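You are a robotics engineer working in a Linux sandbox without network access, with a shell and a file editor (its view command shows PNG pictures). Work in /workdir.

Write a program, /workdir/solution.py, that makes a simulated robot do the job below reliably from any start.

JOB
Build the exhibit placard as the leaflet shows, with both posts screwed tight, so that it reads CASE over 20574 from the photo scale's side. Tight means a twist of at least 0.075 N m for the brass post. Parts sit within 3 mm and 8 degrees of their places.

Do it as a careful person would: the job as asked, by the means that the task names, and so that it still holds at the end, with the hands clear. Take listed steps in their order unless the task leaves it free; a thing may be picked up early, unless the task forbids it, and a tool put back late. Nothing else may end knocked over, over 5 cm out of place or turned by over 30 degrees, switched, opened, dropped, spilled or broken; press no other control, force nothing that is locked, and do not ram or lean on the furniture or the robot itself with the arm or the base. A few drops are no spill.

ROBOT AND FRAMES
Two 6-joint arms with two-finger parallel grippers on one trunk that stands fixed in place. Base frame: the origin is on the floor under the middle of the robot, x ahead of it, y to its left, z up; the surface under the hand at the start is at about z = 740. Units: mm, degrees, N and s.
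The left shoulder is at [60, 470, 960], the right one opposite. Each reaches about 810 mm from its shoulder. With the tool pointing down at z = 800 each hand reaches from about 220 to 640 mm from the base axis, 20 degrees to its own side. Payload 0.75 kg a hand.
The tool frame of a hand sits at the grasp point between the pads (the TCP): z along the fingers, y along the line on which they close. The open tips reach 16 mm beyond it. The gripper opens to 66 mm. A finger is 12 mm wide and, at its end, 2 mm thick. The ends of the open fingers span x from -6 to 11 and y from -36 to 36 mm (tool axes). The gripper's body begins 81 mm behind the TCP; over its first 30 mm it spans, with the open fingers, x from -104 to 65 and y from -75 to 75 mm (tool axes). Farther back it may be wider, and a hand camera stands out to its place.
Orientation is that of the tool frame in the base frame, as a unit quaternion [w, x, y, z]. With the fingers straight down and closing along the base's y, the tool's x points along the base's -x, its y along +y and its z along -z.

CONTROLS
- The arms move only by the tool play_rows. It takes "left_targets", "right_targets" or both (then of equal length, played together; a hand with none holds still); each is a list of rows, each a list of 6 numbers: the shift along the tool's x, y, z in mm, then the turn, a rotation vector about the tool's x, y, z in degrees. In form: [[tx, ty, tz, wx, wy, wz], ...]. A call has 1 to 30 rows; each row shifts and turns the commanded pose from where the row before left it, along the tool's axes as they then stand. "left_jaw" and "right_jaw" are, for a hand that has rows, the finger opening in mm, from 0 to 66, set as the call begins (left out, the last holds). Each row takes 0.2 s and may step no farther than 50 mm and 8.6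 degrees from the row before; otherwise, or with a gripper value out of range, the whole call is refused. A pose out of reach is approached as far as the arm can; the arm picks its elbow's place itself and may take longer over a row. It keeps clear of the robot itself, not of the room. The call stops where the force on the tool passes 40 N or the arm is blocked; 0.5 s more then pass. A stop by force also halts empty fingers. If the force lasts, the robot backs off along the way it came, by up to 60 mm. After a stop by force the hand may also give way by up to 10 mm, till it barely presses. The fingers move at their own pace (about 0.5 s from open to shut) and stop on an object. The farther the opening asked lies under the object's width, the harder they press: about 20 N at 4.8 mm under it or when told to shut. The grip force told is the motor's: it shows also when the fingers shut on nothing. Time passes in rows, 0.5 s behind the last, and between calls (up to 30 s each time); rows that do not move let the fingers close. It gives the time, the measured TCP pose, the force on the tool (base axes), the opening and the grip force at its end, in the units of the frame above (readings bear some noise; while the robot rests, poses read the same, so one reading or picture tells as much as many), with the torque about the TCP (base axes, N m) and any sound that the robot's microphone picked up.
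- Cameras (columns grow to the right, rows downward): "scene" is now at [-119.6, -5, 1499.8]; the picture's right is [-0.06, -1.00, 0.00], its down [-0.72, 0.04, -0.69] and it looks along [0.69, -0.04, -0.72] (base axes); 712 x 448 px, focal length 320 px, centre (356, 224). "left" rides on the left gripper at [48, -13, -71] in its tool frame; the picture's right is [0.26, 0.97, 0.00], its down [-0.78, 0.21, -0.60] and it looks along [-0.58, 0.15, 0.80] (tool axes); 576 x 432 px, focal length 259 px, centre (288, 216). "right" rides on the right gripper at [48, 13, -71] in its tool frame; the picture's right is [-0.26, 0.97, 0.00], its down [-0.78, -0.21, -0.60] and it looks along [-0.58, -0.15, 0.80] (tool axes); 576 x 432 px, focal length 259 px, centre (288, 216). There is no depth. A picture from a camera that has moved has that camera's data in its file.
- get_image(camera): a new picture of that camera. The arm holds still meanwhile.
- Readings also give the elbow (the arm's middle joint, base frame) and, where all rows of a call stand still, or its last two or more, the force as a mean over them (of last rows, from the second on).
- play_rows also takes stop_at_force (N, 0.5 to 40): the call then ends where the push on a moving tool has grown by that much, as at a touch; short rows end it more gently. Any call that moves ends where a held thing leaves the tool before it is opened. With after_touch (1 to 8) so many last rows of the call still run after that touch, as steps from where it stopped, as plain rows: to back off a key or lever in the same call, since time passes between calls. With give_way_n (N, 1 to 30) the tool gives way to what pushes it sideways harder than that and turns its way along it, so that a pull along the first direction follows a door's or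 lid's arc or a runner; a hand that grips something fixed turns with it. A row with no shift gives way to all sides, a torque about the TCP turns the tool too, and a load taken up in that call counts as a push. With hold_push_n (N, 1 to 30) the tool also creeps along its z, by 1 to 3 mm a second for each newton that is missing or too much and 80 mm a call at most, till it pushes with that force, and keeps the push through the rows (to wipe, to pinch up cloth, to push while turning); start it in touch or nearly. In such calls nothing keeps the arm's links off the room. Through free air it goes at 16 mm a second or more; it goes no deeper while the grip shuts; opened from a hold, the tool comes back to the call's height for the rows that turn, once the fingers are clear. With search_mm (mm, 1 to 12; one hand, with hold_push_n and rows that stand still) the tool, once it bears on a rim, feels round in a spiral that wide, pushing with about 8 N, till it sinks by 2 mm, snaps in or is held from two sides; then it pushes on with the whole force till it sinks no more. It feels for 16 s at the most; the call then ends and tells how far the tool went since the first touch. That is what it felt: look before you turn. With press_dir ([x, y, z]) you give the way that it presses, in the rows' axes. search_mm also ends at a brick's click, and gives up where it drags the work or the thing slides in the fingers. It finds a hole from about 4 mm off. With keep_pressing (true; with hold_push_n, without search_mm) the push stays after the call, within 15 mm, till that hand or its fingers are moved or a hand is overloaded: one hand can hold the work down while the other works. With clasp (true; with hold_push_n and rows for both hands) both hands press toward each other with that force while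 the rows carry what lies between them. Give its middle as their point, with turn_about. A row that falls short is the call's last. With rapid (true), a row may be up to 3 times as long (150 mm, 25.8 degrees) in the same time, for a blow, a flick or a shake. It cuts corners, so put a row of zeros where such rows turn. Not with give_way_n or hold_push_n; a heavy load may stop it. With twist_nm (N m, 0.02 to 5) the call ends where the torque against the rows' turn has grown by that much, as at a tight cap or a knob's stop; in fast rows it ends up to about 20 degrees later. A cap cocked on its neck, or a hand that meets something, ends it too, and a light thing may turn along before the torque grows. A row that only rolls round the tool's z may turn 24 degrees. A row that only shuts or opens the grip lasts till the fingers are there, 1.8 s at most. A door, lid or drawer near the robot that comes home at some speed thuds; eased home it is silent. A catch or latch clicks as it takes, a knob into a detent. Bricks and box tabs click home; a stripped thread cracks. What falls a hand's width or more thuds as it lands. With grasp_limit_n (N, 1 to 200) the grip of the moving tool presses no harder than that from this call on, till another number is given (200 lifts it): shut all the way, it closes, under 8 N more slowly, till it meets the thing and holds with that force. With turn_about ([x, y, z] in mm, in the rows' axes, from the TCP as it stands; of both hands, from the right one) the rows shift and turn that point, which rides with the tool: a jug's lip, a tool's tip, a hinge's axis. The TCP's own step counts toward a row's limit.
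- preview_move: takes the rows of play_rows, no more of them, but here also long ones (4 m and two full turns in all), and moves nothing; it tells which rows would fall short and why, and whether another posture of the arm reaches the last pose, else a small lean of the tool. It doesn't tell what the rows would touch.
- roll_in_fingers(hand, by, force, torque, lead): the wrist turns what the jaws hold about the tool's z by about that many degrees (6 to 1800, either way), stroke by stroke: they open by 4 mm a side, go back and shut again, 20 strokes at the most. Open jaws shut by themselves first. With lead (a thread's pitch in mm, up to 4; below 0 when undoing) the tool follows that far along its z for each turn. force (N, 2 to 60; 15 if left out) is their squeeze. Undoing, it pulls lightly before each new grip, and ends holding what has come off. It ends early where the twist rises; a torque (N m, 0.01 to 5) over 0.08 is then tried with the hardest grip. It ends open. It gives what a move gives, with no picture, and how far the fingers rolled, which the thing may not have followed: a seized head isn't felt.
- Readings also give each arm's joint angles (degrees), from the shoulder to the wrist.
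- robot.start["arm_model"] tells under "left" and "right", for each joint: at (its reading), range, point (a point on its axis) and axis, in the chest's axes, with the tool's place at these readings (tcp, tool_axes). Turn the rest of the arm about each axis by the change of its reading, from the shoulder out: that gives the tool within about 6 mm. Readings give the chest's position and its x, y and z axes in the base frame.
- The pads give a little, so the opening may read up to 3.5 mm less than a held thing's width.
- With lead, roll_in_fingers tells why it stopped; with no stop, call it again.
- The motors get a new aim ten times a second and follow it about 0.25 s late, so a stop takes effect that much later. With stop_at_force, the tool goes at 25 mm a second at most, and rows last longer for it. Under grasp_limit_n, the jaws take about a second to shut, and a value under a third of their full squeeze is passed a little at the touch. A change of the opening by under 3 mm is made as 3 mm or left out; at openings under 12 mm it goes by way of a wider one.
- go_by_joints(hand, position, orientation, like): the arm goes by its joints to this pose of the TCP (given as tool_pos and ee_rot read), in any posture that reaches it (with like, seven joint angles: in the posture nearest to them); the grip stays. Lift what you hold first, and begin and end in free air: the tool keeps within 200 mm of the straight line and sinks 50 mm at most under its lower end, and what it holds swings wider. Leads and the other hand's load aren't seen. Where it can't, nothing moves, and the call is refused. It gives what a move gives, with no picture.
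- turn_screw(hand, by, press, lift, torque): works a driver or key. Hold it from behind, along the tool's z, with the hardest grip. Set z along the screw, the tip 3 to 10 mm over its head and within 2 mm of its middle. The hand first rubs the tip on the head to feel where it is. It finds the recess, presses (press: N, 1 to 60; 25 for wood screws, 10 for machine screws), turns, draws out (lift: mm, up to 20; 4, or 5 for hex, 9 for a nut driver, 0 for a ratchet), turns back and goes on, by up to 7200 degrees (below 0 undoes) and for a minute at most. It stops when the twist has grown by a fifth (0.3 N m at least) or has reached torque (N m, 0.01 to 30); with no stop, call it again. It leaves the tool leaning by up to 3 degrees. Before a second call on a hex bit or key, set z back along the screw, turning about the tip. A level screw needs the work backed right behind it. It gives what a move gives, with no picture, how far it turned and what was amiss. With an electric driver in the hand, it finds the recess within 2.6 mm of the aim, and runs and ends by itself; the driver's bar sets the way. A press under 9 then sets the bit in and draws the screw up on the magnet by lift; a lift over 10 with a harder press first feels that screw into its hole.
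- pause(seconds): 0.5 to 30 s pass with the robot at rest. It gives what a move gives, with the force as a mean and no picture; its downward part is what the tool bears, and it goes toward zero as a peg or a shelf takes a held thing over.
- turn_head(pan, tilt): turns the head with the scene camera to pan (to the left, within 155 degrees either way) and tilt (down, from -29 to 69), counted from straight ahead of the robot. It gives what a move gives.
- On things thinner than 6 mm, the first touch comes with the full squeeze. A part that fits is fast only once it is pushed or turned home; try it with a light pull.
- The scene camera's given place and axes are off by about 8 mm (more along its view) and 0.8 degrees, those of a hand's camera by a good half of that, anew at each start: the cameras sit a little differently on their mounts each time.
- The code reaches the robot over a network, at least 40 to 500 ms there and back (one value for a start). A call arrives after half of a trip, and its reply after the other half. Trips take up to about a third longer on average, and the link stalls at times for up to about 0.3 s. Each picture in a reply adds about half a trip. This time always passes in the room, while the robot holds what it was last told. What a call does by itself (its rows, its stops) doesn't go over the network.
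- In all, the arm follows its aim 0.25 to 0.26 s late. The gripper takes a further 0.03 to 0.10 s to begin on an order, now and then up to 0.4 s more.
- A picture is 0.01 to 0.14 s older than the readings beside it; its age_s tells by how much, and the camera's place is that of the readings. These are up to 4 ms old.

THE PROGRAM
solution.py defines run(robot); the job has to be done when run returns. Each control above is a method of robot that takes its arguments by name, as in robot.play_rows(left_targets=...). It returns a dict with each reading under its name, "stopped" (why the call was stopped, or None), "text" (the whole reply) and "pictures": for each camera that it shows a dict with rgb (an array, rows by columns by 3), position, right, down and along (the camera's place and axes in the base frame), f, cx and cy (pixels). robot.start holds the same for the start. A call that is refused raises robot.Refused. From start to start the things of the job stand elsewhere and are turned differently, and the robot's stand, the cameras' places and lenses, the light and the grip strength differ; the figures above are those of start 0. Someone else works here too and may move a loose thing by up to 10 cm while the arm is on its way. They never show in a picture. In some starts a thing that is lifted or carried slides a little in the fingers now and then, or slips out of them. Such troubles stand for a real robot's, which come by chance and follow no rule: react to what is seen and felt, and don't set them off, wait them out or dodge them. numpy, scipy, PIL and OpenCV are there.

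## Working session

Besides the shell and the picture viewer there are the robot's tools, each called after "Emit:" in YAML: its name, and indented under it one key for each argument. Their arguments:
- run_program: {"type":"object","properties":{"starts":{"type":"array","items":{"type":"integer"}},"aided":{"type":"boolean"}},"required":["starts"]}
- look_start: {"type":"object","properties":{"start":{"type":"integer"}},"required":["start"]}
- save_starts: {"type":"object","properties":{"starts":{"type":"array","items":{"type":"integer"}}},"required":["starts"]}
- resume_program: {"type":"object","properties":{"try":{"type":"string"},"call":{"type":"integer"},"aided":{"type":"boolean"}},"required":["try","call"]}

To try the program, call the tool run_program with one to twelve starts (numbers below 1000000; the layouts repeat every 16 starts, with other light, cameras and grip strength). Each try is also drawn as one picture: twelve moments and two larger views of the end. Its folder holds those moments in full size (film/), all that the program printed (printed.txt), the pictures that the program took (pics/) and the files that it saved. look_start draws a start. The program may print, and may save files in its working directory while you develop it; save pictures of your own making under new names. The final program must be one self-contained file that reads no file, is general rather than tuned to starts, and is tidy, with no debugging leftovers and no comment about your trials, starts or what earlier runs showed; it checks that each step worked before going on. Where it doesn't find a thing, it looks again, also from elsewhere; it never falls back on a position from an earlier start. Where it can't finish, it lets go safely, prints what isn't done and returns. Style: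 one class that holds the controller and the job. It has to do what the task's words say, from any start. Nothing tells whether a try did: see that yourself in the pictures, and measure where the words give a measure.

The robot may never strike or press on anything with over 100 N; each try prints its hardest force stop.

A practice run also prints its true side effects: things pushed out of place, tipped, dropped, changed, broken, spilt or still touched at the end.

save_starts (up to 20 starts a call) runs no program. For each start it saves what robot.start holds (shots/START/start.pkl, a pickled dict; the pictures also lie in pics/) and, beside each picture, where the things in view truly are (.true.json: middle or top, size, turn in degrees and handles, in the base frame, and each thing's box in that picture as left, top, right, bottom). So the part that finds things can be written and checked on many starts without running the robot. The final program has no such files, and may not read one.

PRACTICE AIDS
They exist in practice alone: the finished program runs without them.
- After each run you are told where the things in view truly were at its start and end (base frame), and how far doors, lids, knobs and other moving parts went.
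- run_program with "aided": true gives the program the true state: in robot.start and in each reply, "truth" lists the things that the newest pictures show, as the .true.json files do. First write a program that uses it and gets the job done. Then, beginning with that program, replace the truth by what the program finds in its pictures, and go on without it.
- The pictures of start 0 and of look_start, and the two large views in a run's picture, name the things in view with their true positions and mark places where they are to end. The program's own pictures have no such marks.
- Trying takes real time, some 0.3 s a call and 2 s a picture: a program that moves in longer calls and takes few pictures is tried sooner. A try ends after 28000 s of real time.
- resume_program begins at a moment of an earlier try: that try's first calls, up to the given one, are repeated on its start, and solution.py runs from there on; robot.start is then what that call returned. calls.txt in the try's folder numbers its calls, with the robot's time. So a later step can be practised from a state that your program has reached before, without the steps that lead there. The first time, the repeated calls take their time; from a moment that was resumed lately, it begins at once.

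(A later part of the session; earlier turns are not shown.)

```bash
cd /workdir && wc -l src/* dev/*.py && cat src/a_head* src/b_parts*
```

```text
   284 src/a_head.py
   160 src/b_parts.py
   171 src/c_pictures.py
   349 src/d_state.py
    75 src/e_motion.py
   120 src/f_travel.py
    96 src/f_u_survey.py
    86 src/g_plan.py
   129 src/h_handle.py
   258 src/j_steps.py
     7 dev/a3.py
    55 dev/base1.py
    32 dev/base2.py
     8 dev/build.py
     9 dev/calls.py
    17 dev/cmdq.py
    29 dev/col.py
    16 dev/crop.py
    82 dev/devlib.py
    31 dev/disc.py
    24 dev/disc2.py
    24 dev/e1.py
    36 dev/e10.py
     8 dev/e11.py
    33 dev/e12.py
    31 dev/e2.py
    19 dev/e3.py
    29 dev/e4.py
    36 dev/e5.py
    22 dev/e6.py
    51 dev/e7.py
    44 dev/e8.py
    67 dev/e9.py
    24 dev/fing0.py
    51 dev/fing1.py
    18 dev/gl.py
    15 dev/kin1.py
    54 dev/kin2.py
    45 dev/kin3.py
    14 dev/lay.py
    23 dev/lf.py
     1 dev/none.py
    30 dev/offplan.py
    12 dev/prof.py
    20 dev/rect.py
    27 dev/rectfit.py
    40 dev/sagfit.py
    14 dev/sagfit2.py
    16 dev/sheet.py
    16 dev/show.py
  1845 dev/sol.py
     7 dev/sub.py
    18 dev/t1.py
    11 dev/t2.py
    18 dev/t3.py
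    40 dev/util.py
   101 dev/vis0.py
    75 dev/xlib.py
  4973 total
"""Builds the exhibit placard with two arms, in the order of the leaflet.

Lengths are in mm and angles in degrees. A pose is a 4x4 matrix, and most helpers also take
stacks of poses. A part's frame sits in the middle of its foot, with x along it, z up and its
front toward -y.
"""
import itertools
from types import SimpleNamespace as Record

import cv2
import numpy as np
from scipy.spatial.transform import Rotation

X, Y, Z = np.eye(3)
RAD = np.pi / 180


# ---------------------------------------------------------------- poses and boxes

def pose(rotation=np.eye(3), place=(0, 0, 0)):
    rotation, place = np.asarray(rotation, float), np.asarray(place, float)
    T = np.zeros(np.broadcast_shapes(rotation.shape[:-2], place.shape[:-1]) + (4, 4))
    T[..., :3, :3], T[..., :3, 3], T[..., 3, 3] = rotation, place, 1
    return T


def shift(x=0, y=0, z=0):
    return pose(place=np.stack(np.broadcast_arrays(x, y, z), -1))


def turn(axis, angle):
    angle = np.asarray(angle, float)[..., None, None] * RAD
    cross = np.cross(np.eye(3), axis)
    return pose(np.eye(3) + np.sin(angle) * cross + (1 - np.cos(angle)) * cross @ cross)


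def inv(T):
    back = np.swapaxes(T[..., :3, :3], -1, -2)
    return pose(back, -(back @ T[..., :3, 3:])[..., 0])


def apply(T, points):
    """Points (k, 3), or one point, seen from the frame in which T is given."""
    points = np.asarray(points, float)
    if points.ndim == 1:
        return T[..., :3, :3] @ points + T[..., :3, 3]
    return points @ np.swapaxes(T[..., :3, :3], -1, -2) + T[..., None, :3, 3]


def twist(v):
    """The pose for a shift and a rotation vector."""
    v = np.asarray(v, float)
    return pose(Rotation.from_rotvec(v[..., 3:] * RAD).as_matrix(), v[..., :3])


def untwist(T):
    return np.concatenate([T[..., :3, 3], Rotation.from_matrix(T[..., :3, :3]).as_rotvec() / RAD], -1)


def adjoint(T):
    """Carries a small twist from the frame T into the frame in which T is given."""
    R = T[:3, :3]
    return np.block([[R, RAD * np.cross(np.eye(3), T[:3, 3]) @ R], [np.zeros((3, 3)), R]])


def between(A, B, shares):
    """Poses on the straight way from A to B."""
    return A @ twist(np.multiply.outer(shares, untwist(inv(A) @ B)))


def norm(v):
    return np.sqrt(np.sum(np.square(v), -1))


def unit(v):
    return v / (norm(v)[..., None] + 1e-9)


def heading(T):
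    return np.arctan2(T[1, 0], T[0, 0]) / RAD


def tilt(T):
    """The angle between a pose's z and the vertical."""
    return np.arccos(np.clip(T[..., 2, 2], -1, 1)) / RAD


def grid(*values):
    """All combinations of the values, as one array for each argument."""
    return [g.ravel() for g in np.meshgrid(*values, indexing="ij")]


def boxes(*spans):
    """Frames and half sizes of boxes, each given as x0, x1, y0, y1, z0, z1."""
    spans = np.array(spans, float).reshape(-1, 3, 2)
    return pose(place=spans.mean(2)), abs(spans[..., 1] - spans[..., 0]) / 2


def moved(T, solid):
    return T @ solid[0], solid[1]


def joined(solids):
    solids = list(solids) + [boxes()]
    return np.concatenate([s[0] for s in solids]), np.concatenate([s[1] for s in solids])


def clearance(frames, halves, solid, enough=40.):
    """The least gap, up to `enough`, between each set of moving boxes (n, k) and the solid."""
    least = np.full(len(frames), enough)
    for frame, half in zip(*solid):
        centres = (frames[..., :3, 3] - frame[:3, 3]) @ frame[:3, :3]
        n, k = np.nonzero(norm(np.maximum(abs(centres) - half, 0)) - norm(halves) < least[:, None])
        if not len(n):
            continue
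        t, own = centres[n, k], halves[k]
        R = frame[:3, :3].T @ frames[n, k, :3, :3]
        size = abs(R)
        gap = np.maximum((abs(t) - half - np.einsum("nij,nj->ni", size, own)).max(1),
                         (abs(np.einsum("ni,nij->nj", t, R)) - own - half @ size).max(1))
        a, b = [1, 2, 0], [2, 0, 1]
        across = (abs(t[:, b, None] * R[:, a] - t[:, a, None] * R[:, b])
                  - half[a, None] * size[:, b] - half[b, None] * size[:, a]
                  - own[:, None, a] * size[:, :, b] - own[:, None, b] * size[:, :, a])
        across = np.where(size < .99, across / np.sqrt(np.maximum(1 - R * R, .01)), -1e3)
        np.minimum.at(least, n, np.maximum(gap, across.max((1, 2))))
    return least


def hidden(eye, points, solid, margin=0.):
    """Which points have one of the solid's boxes between them and the eye."""
    back = inv(solid[0])
    start = apply(back, eye)[:, None]
    way = apply(back, points) - start
    way = np.where(abs(way) < 1e-6, 1e-6, way)
    reach = (solid[1] + margin)[:, None] * np.sign(way)
    enters, leaves = ((-reach - start) / way).max(2), ((reach - start) / way).min(2)
    return ((enters < leaves) & (enters > 0) & (enters < 1)).any(0)


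# ---------------------------------------------------------------- the arms

HANDS = ("left", "right")
SIDE = {"left": 1, "right": -1}
OTHER = {"left": "right", "right": "left"}
DOWN = turn(Y, 180)
UPPER_ARM, FOREARM, WRIST = np.hypot(59.55, 300), 300, 199.74
ELBOW_KINK = np.arctan2(59.55, 300) / RAD
LINKS = ((Z, np.eye(4)), (Y, shift(59.55, 0, 300) @ turn(Y, -90)), (Y, shift(FOREARM)),
         (X, np.eye(4)), (Y, np.eye(4)), (X, shift(WRIST) @ turn(Y, 90)))
JOINT_RANGE = np.array([[-110, -60, 29, -130, 14, -166], [110, 67.5, 150, 130, 120, 166]])
TRIM_LIMIT = np.array([.5, .9, .8, 1, 1, 1])
OPEN = 66
PAD = np.array([3., 0, 6])
FINGER_CORNERS = np.array([[8.47, .42, 18.06], [-1.26, .05, 16.31], [15.93, 19.55, -22], [-20.85, 5.47, -37]])
FINGER_KNUCKLE = np.array([[25, 3, -36], [31, 5, -46], [25, 24, -37], [30, 27, -46], [19, 3, -28]])
FOREARM_BOX = boxes((-20, 330, -35, 35, -35, 35))


def link_frames(q):
    """The frames that the six joints turn, then the tool's, all from the shoulder."""
    T, frames = np.eye(4), []
    for (axis, link), angle in zip(LINKS, np.moveaxis(np.asarray(q, float), -1, 0)):
        frames.append(T @ turn(axis, angle))
        T = frames[-1] @ link
    return frames + [T]


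def forward(q):
    return link_frames(q)[-1]


def joint_slopes(q):
    """The twist of the tool, in its own frame, for a degree of each joint."""
    frames = link_frames(q)
    return np.array([adjoint(inv(frames[-1]) @ frame)[:, 3:] @ axis for frame, (axis, _) in zip(frames, LINKS)]).T


def inverse(T):
    """Joint angles for a tool pose given from the shoulder; a pose too far gets a straight arm."""
    wrist = T[..., :3, 3] - WRIST * T[..., :3, 2]
    far = np.clip(norm(wrist), 60, UPPER_ARM + FOREARM - 1e-6)
    swing = np.arctan2(wrist[..., 1], wrist[..., 0]) / RAD
    bend = np.arccos((far ** 2 - UPPER_ARM ** 2 - FOREARM ** 2) / (2 * UPPER_ARM * FOREARM)) / RAD
    lift = (np.arctan2(norm(wrist[..., :2]), wrist[..., 2])
            - np.arccos((UPPER_ARM ** 2 + far ** 2 - FOREARM ** 2) / (2 * UPPER_ARM * far))) / RAD
    rest = inv(turn(Z, swing) @ turn(Y, lift + bend - 90)) @ T @ turn(Y, -90)
    return np.stack([swing, lift - ELBOW_KINK, bend + ELBOW_KINK,
                     np.arctan2(rest[..., 1, 0], -rest[..., 2, 0]) / RAD,
                     np.arccos(np.clip(rest[..., 0, 0], -1, 1)) / RAD,
                     np.arctan2(rest[..., 0, 1], rest[..., 0, 2]) / RAD], -1)


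def joint_room(q):
    """How far the joints are from the nearest end of their working range."""
    return np.minimum(q - JOINT_RANGE[0], JOINT_RANGE[1] - q).min(-1)


def joint_give(q):
    """How far each joint sags under the arm's weight, and how far a command must lead it before it moves."""
    frames = link_frames(q)
    weights = apply(frames[6], -120 * Z), frames[4][:3, 3], frames[2][:3, 3]
    levers = np.array([np.cross(weights - frame[:3, 3], -Z) @ frame[:3, :3] @ axis / 100
                       for frame, (axis, _) in zip(frames, LINKS)])
    load = (levers * [[0, 0, 0], [.5, .25, .4], [.6, .4, 0], [1, 0, 0], [1, 0, 0], [0, 0, 0]]).sum(1)
    return ([0, .1, 0, 0, .1, 0] + load * [0, .25, .17, .65, .3, 0],
            [.22, .12, .34, .1, .1, .22] + abs(load) * [0, .14, .02, 0, 0, 0])


def finger_boxes(gap):
    steps = ((-3, 10, 5, 8, 17), (-6, 13, 10, -2, 8), (-10, 16, 15, -12, -2), (-15, 21, 22, -26, -12),
             (-24, 31, 29, -75, -26))
    return boxes(*[(x0, x1, s * gap / 2, s * (gap / 2 + thick), z0, z1)
                   for x0, x1, thick, z0, z1 in steps for s in (-1, 1)])


def palm_boxes(hand):
    s = -SIDE[hand]
    return boxes((-16, 35, -76, 76, -101, -75), (28, 68, s, 25 * s, -93, -68), (-50, 50, -60, 60, -125, -81),
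                 (-80, -50, -46, 46, -145, -87), (-109, -80, -30, 30, -145, -93), (-42, 42, -42, 42, -235, -125))


# ---------------------------------------------------------------- edge models

# Each edge has a tint: the mix of log colours that is larger inside it than outside.
BLUE, DARK, GOLD, WHITE = range(4)
TINTS = np.array([[-.8, 0, .8], [-.3, -.3, -.3], [0, 1, -1], [0, 0, .8]], np.float32)


def edge_points(points, along, tint, face=(0, 0, 0), next_face=(0, 0, 0), radius=0.):
    """Rows of point, direction, the two faces' normals, tint and rounding.

    An edge shows where just one of its faces is turned to the eye; one without faces always shows.
    """
    columns = [np.broadcast_to(c, points.shape) for c in (points, along, face, next_face)]
    return np.c_[np.hstack(columns), np.full(len(points), tint), np.full(len(points), radius)]


def straight(a, b, tint, step, face=(0, 0, 0), next_face=(0, 0, 0), radius=0.):
    a, b = np.array(a, float), np.array(b, float)
    count = max(2, int(norm(b - a) / step))
    shares = (np.arange(count)[:, None] + 1) / (count + 1)
    return edge_points(a + shares * (b - a), unit(b - a), tint, face, next_face, radius)


def outline(span, tint, step, radius=0.):
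    """The edges of a box with rounded corners, as seen against what lies behind it."""
    (frame,), (half,) = boxes(span)
    half, rows = half - radius, []
    for i, j in ((0, 1), (1, 2), (2, 0)):
        for u, v in itertools.product((-1, 1), repeat=2):
            face, next_face = u * np.eye(3)[i], v * np.eye(3)[j]
            middle, reach = frame[:3, 3] + (face + next_face) * half, np.cross(face, next_face) * half
            rows.append(straight(middle - reach, middle + reach, tint, step, face, next_face, radius))
    return np.vstack(rows)


def patch(middle, u, v, tint, step):
    """The edges of a flat rectangle with half sides u and v, which faces along u x v."""
    corners = [np.array(middle, float) + s * u + t * v for s, t in ((-1, -1), (1, -1), (1, 1), (-1, 1))]
    return np.vstack([straight(corners[i - 1], corners[i], tint, step, unit(np.cross(u, v))) for i in range(4)])


def ring(middle, radius, tint, count, face=Z, rim=False):
    """The edge of a flat disc, or with `rim` that of a rod's end."""
    angles = np.arange(count) * 2 * np.pi / count
    out = np.c_[np.cos(angles), np.sin(angles), np.zeros(count)]
    return edge_points(np.array(middle) + radius * out, np.cross(face, out), tint, face, out * rim)


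def rod(z0, z1, radius, tint, step):
    return np.vstack([straight(a * Z, b * Z, tint, step, radius=radius) for a, b in ((z0, z1), (z1, z0))])


def finger_edges(gap):
    rows = []
    for side in (-1, 1):
        tip, heel, outer, inner = (FINGER_CORNERS + Y * gap / 2) * [1, side, 1]
        for a, b in ((tip + .6 * (outer - tip), tip), (.8 * tip + .2 * heel, .25 * tip + .75 * heel),
                     (heel, heel + .9 * (inner - heel))):
            rows.append(straight(*(a, b)[::side], DARK, 1.))
    return np.vstack(rows)


# ---------------------------------------------------------------- the parts

TABLE = 740.
PLATE = 24.
ROW = 20.
PITCH = 48.
HOLE = 138.
FRAME = -29.
SLOT = 12.
STUB = 10.
SHOULDER = 50.
POST = 132.
THREAD = 4.
SOCKET = 22.
STORED = 30.
PAIR = 30.
TILES = ("number", "letter")
BARS = ("rail", "title", "scale")
SPREAD = 20
RELEASE = 12
RELAY = 3
HOVER = 16
TIGHT = .075
SCALE_ROLL = 28
NUDGED = np.diag([7, 7, .1, .1, .1, 4]) ** 2

TEXT = {"number": "20574", "letter": "CASE"}

# The other kits at the table's two ends; with them the table, the wall behind it and the robot's trunk.
KITS = boxes((150, 1200, 680, 1200, TABLE, TABLE + 80), (335, 455, 565, 680, TABLE, TABLE + 22),
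             (660, 1200, 600, 1200, TABLE, TABLE + 270), (150, 1200, -1200, -600, TABLE, TABLE + 50),
             (335, 480, -600, -480, TABLE, TABLE + 50), (515, 1200, -1200, -480, TABLE, TABLE + 160))
ROOM = joined([KITS, boxes((150, 1200, -1200, 1200, 0, TABLE), (850, 1200, -1200, 1200, TABLE, 2000),
                           (-200, 140, -560, 560, 0, 910), (-200, 40, -100, 100, 910, 1600))])
WORK_AREA = np.array([[215, -560], [790, 570]])


def workable(points):
    return ((points[:, :2] > WORK_AREA[0]) & (points[:, :2] < WORK_AREA[1])).all(1)


def base_edges():
    rows = [outline((-160, 160, -55, 55, 2.5, PLATE), BLUE, 5)]
    rows += [patch((PITCH * i, ROW, PLATE), 20.6 * X, 6.6 * Y, DARK, 3) for i in range(-2, 3)]
    for s in (-1, 1):
        rows += [ring((s * HOLE, ROW, PLATE), 3.2, DARK, 10), ring((s * HOLE, -35, PLATE + .5), 3.7, GOLD, 10)]
        long = outline((-100, 100, FRAME + 13 * s, FRAME + 15.8 * s, PLATE, PLATE + 4), GOLD, 5)
        short = outline((101.6 * s, 104.4 * s, FRAME - 11, FRAME + 11, PLATE, PLATE + 4), GOLD, 3)
        rows += [long[abs(long[:, 3]) > .5], short[abs(short[:, 4]) > .5]]
    return np.vstack(rows)


def rail_edges():
    return np.vstack([outline((-152, 152, -12, 12, 0, 18), BLUE, 4)]
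                     + [patch((PITCH * (i - 1.5), 0, 18), 20.6 * X, 6.6 * Y, DARK, 3) for i in range(4)]
                     + [ring((s * HOLE, 0, 18), 6.8, DARK, 16) for s in (-1, 1)])


def title_edges():
    """The bar's outline and its two labels, which don't count in a grazing view."""
    labels = np.vstack([patch((0, 11.2 * s, 18), -126 * s * X, 14.5 * Z, WHITE, 5) for s in (-1, 1)])
    labels[:, 8] = -.25
    return np.vstack([outline((-152, 152, -11, 11, 0, 36), BLUE, 3), labels])


def scale_edges():
    squares = np.vstack([patch((x, 5 if i % 2 == 0 else -5, 16), 5 * X, 5 * Y, DARK, 3)
                         for i, x in enumerate(range(-95, 100, 10))])
    rim = outline((-100, 100, -12, 12, 0, 16), WHITE, 3)
    return np.vstack([rim, squares[(abs(squares[:, 4]) > .5) & (abs(squares[:, 0]) < 99)]])


def block_edges():
    slots = [patch((x, y, 16), 21 * X, 7 * Y, DARK, 6) for x in (-58, 0, 58) for y in (-62, 0, 62)]
    return np.vstack(slots + [outline((-90, 90, -80, 80, 0, 16), GOLD, 5)])


def post_edges(foot):
    """The edges of a post that shows from the height `foot` up."""
    shoulder = ring(SHOULDER * Z, 7.9, DARK, 24, rim=True)
    shoulder = edge_points(shoulder[:, :3], -shoulder[:, 3:6], DARK, shoulder[:, 9:12])
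    return np.vstack([rod(SHOULDER + 8, POST - 5, 5.6, GOLD, 3), rod(foot, SHOULDER, 7.7, GOLD, 2.5), shoulder,
                      ring(POST * Z, 3.6, GOLD, 14, rim=True), ring(foot * Z, 7.8, GOLD, 40, -Z, rim=True)])


def grips(width, along, height, spins, leans, cost=0., back=0.):
    """Tool poses, in a part's frame, that have the pads on it. A negative lean puts the camera low."""
    x, spin, lean = grid(along, spins, leans)
    poses = shift(x, 0, height) @ turn(Z, spin) @ turn(Y, lean) @ DOWN @ shift(*-PAD - back * Z)
    return Record(width=width, poses=poses, costs=cost + abs(x) / 25 + np.maximum(lean, 0) / 60)


def shape(edges, solid, colour, holds=(), spins=(0, 180), depth_doubt=.002, rests=(np.eye(4),), nearness=(190, 250)):
    """What is known of a kind of part.

    `colour` is the least of each tint that it has over the table, and the share of it that has them.
    `spins` are the turns that leave it the same, `rests` the ways it may lie; `depth_doubt` tells how well
    one picture ranges it, and `nearness` how far off to look at it.
    """
    return Record(edges=edges, solid=solid, colour=np.array(colour[:4]), fill=colour[4], grips=holds, spins=turn(Z, spins),
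                  depth_doubt=depth_doubt, rests=np.array(rests), nearness=nearness)


def bar_shape(edges, length, width, height, colour, pad):
    holds = [grips(width, (-22, 0, 22), pad, (0, 180), range(-35, 36, 7))]
    return shape(edges, boxes((-length / 2, length / 2, -width / 2, width / 2, 0, height)), colour, holds)


def tile_shape(tint, colour):
    span = (-20, 20, -6, 6, 0, 50)
    holds = [grips(12, [0], 38, (0, 180), range(-50, 51, 10)),
             grips(40, [0], 38, (90, 270), range(-45, 46, 15), cost=1, back=7)]
    rests = [np.eye(4), shift(z=6) @ turn(X, 90)]
    return shape(outline(span, tint, 2, 1.5), boxes(span), colour, holds, [0], .008, rests, (130, 170))


def post_shape(foot):
    holds = [grips(16, [0], 45, [0], (-30, -40, -50)), grips(16, [0], 38, [0], (-50, -60), cost=2, back=7)]
    solid = boxes((-6, 6, -6, 6, foot - STUB, POST), (-8, 8, -8, 8, foot, SHOULDER))
    return shape(post_edges(foot), solid, BRASS, holds, range(0, 360, 15), .025, [shift(z=6)], (150, 200))


def leaflet_shape():
    lean = turn(X, -28)
    edges = patch(apply(lean, 149 * Z), 210 * X, apply(lean, 149 * Z), WHITE, 12)
    edges = np.vstack([edges, straight(-210 * X, 210 * X, BLUE, 6, -Y)])
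    return shape(edges, moved(lean, boxes((-210, 210, 0, 8, 0, 298))), PAPER)


def pair_shape(post):
    """Two stored posts side by side."""
    sides = [shift(x) for x in (-PAIR, PAIR)]
    edges = np.vstack([np.c_[apply(side, post.edges[:, :3]), post.edges[:, 3:]] for side in sides])
    solid = joined(moved(side, (post.solid[0][:1], post.solid[1][:1])) for side in sides)
    return shape(edges, solid, BRASS, rests=post.rests)


NAVY, LABELLED = (.4, -.15, -9, -9, .7), (.2, -9, -9, -9, .7)
PAPER, CHEQUERED = (.14, -9, -9, .12, .7), (.14, -9, -9, .12, .5)
YELLOW, BRASS, WOOD = (-9, -9, .42, -9, .75), (-9, -9, .2, -9, .6), (-9, -9, .07, .08, .6)
SHAPES = {
    "base": shape(base_edges(), boxes((-160, 160, -55, 55, 0, PLATE)), NAVY, nearness=(200, 280)),
    "leaflet": leaflet_shape(),
    "rail": bar_shape(rail_edges(), 304, 24, 18, NAVY, 15),
    "title": bar_shape(title_edges(), 304, 22, 36, LABELLED, 25),
    "scale": bar_shape(scale_edges(), 200, 24, 16, CHEQUERED, 17),
    "block": shape(block_edges(), boxes((-90, 90, -80, 80, 0, 16)), WOOD),
    "post": post_shape(STORED),
    "letter": tile_shape(GOLD, YELLOW),
    "number": tile_shape(WHITE, PAPER),
}
COUNTS = {"letter": 4, "number": 5, "post": 2}
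SCENERY = ("leaflet", "block")
BARE_POST, POST_PAIR = post_shape(STUB), pair_shape(SHAPES["post"])
PASSING_GRIPS = grips(11, [0], POST - 14, [0], (-50, -60))

# The turns that leave a tile's outline the same; and where its two glyphs are: middle, right, up and height.
FLIPS = shift(z=25) @ np.array([np.eye(4), turn(Z, 180), turn(Y, 180), turn(X, 180)]) @ shift(z=-25)
MARKS = (((0, -6, 30.5), X, Z, 29), ((0, 0, 50), X, Y, 8.6))
```

```bash
cd /workdir && cat src/c_pictures*
```

```text
# ---------------------------------------------------------------- pictures

def pixels(view, points):
    """Where points given in the camera's frame lie in its picture."""
    return points[..., :2] / np.maximum(points[..., 2:], 1e-3) * view.f + view.centre


def sample(image, uv):
    flat = uv.reshape(len(uv), -1, 2).astype(np.float32)
    values = cv2.remap(image, flat[..., 0], flat[..., 1], cv2.INTER_LINEAR, borderMode=cv2.BORDER_REPLICATE)
    return values.reshape(uv.shape[:-1] + image.shape[2:])


def look_up(image, uv):
    """The nearest pixels' values; places beyond the picture read as its border."""
    rows, columns = image.shape[:2]
    return image[np.clip(uv[..., 1] + .5, 0, rows - 1).astype(int), np.clip(uv[..., 0] + .5, 0, columns - 1).astype(int)]


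def project(view, T, edges):
    """Edges of a part posed at T from the camera: points, pixels, outward normals, and which show."""
    sight = unit(inv(T)[..., None, :3, 3] - edges[:, :3])
    first = ((sight * edges[:, 6:9]).sum(-1) > .03) | ~edges[:, 6:9].any(1)
    second = (sight * edges[:, 9:12]).sum(-1) > .03
    out = unit(np.cross(edges[:, 3:6], sight)) * np.where(first, 1., -1.)[..., None]
    points = apply(T, edges[:, :3] + edges[:, 13:] * out)
    normals = unit((out @ np.swapaxes(T[..., :3, :3], -1, -2))[..., :2])
    uv = pixels(view, points)
    return points, uv, normals, (first != second) & (points[..., 2] > 15) & look_up(view.free, uv)


def edge_slopes(view, T, points, normals):
    """How far each edge point moves along its normal for a small twist of the part."""
    push = np.c_[normals, -(normals * points[:, :2]).sum(1) / points[:, 2]] * view.f / points[:, 2:]
    return np.c_[push @ T[:3, :3], RAD * np.cross(points - T[:3, 3], push) @ T[:3, :3]]


def find_edges(view, uv, normals, tints, reach):
    """The offset of the best edge along each normal, and how far it can be trusted."""
    steps = np.arange(-reach - 2.5, reach + 2.6, .5)
    along = np.c_[-normals[:, 1], normals[:, 0]]
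    places = (uv[:, None, None] + steps[:, None, None] * normals[:, None, None]
              + np.array([-1., 0, 1])[:, None] * along[:, None, None])
    colours = sample(view.image, places).mean(2)
    level = np.einsum("nsc,nc->ns", np.log(colours + 10), TINTS[tints])
    drop = level[:, 3:-7] - level[:, 7:-3]
    peak = (drop >= level[:, 2:-8] - level[:, 6:-4]) & (drop > level[:, 4:-6] - level[:, 8:-2])
    merit = peak * np.minimum(drop, .25 + .15 * drop) * np.exp(-.5 * (steps[5:-5] / reach) ** 2)
    each, best = np.arange(len(uv)), merit.argmax(1)
    around = colours[each[:, None], best[:, None] + np.arange(11)]
    profile = np.einsum("nsc,nc->ns", around, around[:, 2] - around[:, 8])
    slope = profile[:, :-4] - profile[:, 4:]
    top = slope[:, 1:-1].argmax(1) + 1
    a, b, c = (slope[each, top + k] for k in (-1, 0, 1))
    offset = steps[best + top + 2] + np.clip(.25 * (a - c) / np.minimum(a - 2 * b + c, -1e-6), -.5, .5)
    strength = merit[each, best]
    return offset, (strength > .05) * np.minimum(strength / .2, 1)


def edge_maps(view, tint, spread):
    """For eight directions, how near each pixel is to an edge of that tint that faces that way."""
    if (tint, spread) not in view.maps:
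        level = np.log(cv2.GaussianBlur(view.image, (0, 0), view.blur) + 10) @ TINTS[tint]
        gx, gy = (-cv2.Sobel(level, cv2.CV_32F, *order) / 8 for order in ((1, 0), (0, 1)))
        size = np.hypot(gx, gy) + 1e-6
        strength = np.clip((size - .015) / .05, 0, 1) * view.free
        disc = cv2.getStructuringElement(cv2.MORPH_ELLIPSE, (spread | 1, spread | 1))
        layers = []
        for angle in np.arange(8) * np.pi / 4:
            facing = np.clip(((gx * np.cos(angle) + gy * np.sin(angle)) / size - .75) / .15, 0, 1)
            layer = cv2.dilate((255 * strength * facing).astype(np.uint8), disc)
            layers.append(cv2.GaussianBlur(layer, (0, 0), spread / 2.5))
        view.maps[tint, spread] = np.array(layers)
    return view.maps[tint, spread]


def edge_support(view, T, edges, spread):
    """For each pose, the share of the part's edges that the picture bears out."""
    _, uv, normals, shown = project(view, T, edges)
    rows, columns = view.free.shape
    u, v = np.clip(uv[..., 0] + .5, 0, columns - 1).astype(int), np.clip(uv[..., 1] + .5, 0, rows - 1).astype(int)
    way = np.round(np.arctan2(normals[..., 1], normals[..., 0]) * 4 / np.pi).astype(int) % 8
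    support = np.zeros(u.shape)
    for tint in np.unique(edges[:, 12]).astype(int):
        k = edges[:, 12] == tint
        support[:, k] = edge_maps(view, tint, spread)[way[:, k], v[:, k], u[:, k]] / 255
    count = shown.sum(1)
    return (support * shown).sum(1) / (.7 * count + .3 * count.max() + 1)


def some_edges(edges, rng, count=140):
    """A sample of edge points in which a part's short sides count as well as its long ones."""
    way = abs(edges[:, 3:6]).argmax(1)
    return edges[np.argsort(rng.exponential(size=len(edges)) * np.bincount(way)[way])[:count]]


def search(view, T, edges, cover, rng, count=1500):
    """The likeliest twists of a part from T, best first, within the given covariance."""
    edges = some_edges(edges, rng)
    root = np.linalg.cholesky(cover + 1e-6 * np.eye(6))
    guesses, scatter = rng.normal(size=(count, 6)) * 1.25, .45
    for spread in (9, 6, 6, 3, 3):
        merit = edge_support(view, T @ twist(guesses @ root.T), edges, spread) - .006 * norm(guesses) ** 2
        best = guesses[np.argsort(-merit)[:20]]
        guesses = np.vstack([best, np.repeat(best, 20, 0) + rng.normal(size=(400, 6)) * scatter
                             * rng.uniform(.2, 1, (400, 1))])
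        scatter *= .6
    return best @ root.T


def fit_edges(view, T, edges, cover, start, reaches):
    """Draws a part's edges onto the picture's, starting at a twist from the expected pose T."""
    prior, change = np.linalg.inv(cover + 1e-6 * np.eye(6)), np.array(start, float)
    for reach in reaches:
        now = T @ twist(change)
        points, uv, normals, shown = project(view, now, edges)
        if shown.sum() < 10:
            return None
        offset, trust = find_edges(view, uv[shown], normals[shown], edges[shown, 12].astype(int), reach)
        slopes = edge_slopes(view, now, points[shown], normals[shown])
        slopes[:, :3] = slopes[:, :3] @ twist(change)[:3, :3].T
        wanted = offset + slopes @ change
        for share in (.7, .45, .3, .25):
            miss = wanted - slopes @ change
            weights = trust / (1 + (miss / (share * max(reach, 3))) ** 2) ** 2 / (.4 + shown.sum() / 250)
            weight = slopes.T @ (slopes * weights[:, None])
            pull = slopes.T @ (weights * wanted)
            change = np.linalg.solve(weight + prior, pull)
    agrees = (trust > 0) & (abs(wanted - slopes @ change) < 1.2)
    return Record(change=change, weight=weight, pull=pull, share=agrees.mean(), count=agrees.sum(),
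                  surprise=change @ prior @ change, uv=uv[shown], agrees=agrees)


def coloured(view, colour, table):
    """Which pixels have at least the given tints, counted from the table's colour."""
    return (np.log((cv2.GaussianBlur(view.image, (0, 0), view.blur) + 10) / (table + 10)) @ TINTS.T > colour).all(-1)


def shadow(view, solid):
    """The pixels that boxes, given in the camera's frame, cover."""
    covered = np.zeros(view.free.shape, np.uint8)
    for frame, half in zip(*solid):
        corners = apply(frame, np.stack(grid(*[(-1, 1)] * 3), -1) * (half + 2))
        if corners[:, 2].max() > 20:
            corners[:, 2] = np.maximum(corners[:, 2], 20)
            cv2.fillConvexPoly(covered, cv2.convexHull(pixels(view, corners).round().astype(np.int32)), 1)
    return covered > 0


def glyph_image(glyph):
    """A glyph as dark strokes, 24 pixels high."""
    canvas = np.zeros((200, 200), np.uint8)
    cv2.putText(canvas, glyph, (40, 150), cv2.FONT_HERSHEY_SIMPLEX, 4, 255, 14)
    x, y, width, height = cv2.boundingRect(canvas)
    width_wanted = 16 if glyph.isdigit() else 24 if glyph in "CA" else 20
    ink = cv2.resize(canvas[y:y + height, x:x + width], (width_wanted, 24), interpolation=cv2.INTER_AREA)
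    return -cv2.GaussianBlur(np.pad(ink, [[1], [13 - width_wanted // 2]]).astype(np.float32), (0, 0), .8)


def finger_mask(view, mount, gap):
    """Which pixels of a hand camera's picture look past its own fingers."""
    free = np.ones(view.free.shape, np.uint8)
    for side in (-1, 1):
        corners = np.vstack([FINGER_CORNERS, FINGER_KNUCKLE])
        uv = pixels(view, apply(inv(mount), (corners + Y * gap / 2) * [1, side, 1]))
        far = [uv[1] + (uv[3] - uv[1]) * 4, uv[0] + (uv[2] - uv[0]) * 8]
        for hull in (uv[:4], uv[3:]):
            cv2.fillConvexPoly(free, cv2.convexHull(np.vstack([hull, far]).clip(-9000, 9000).astype(np.int32)), 0)
    return cv2.erode(free, np.ones((7, 7), np.uint8)) > 0
```

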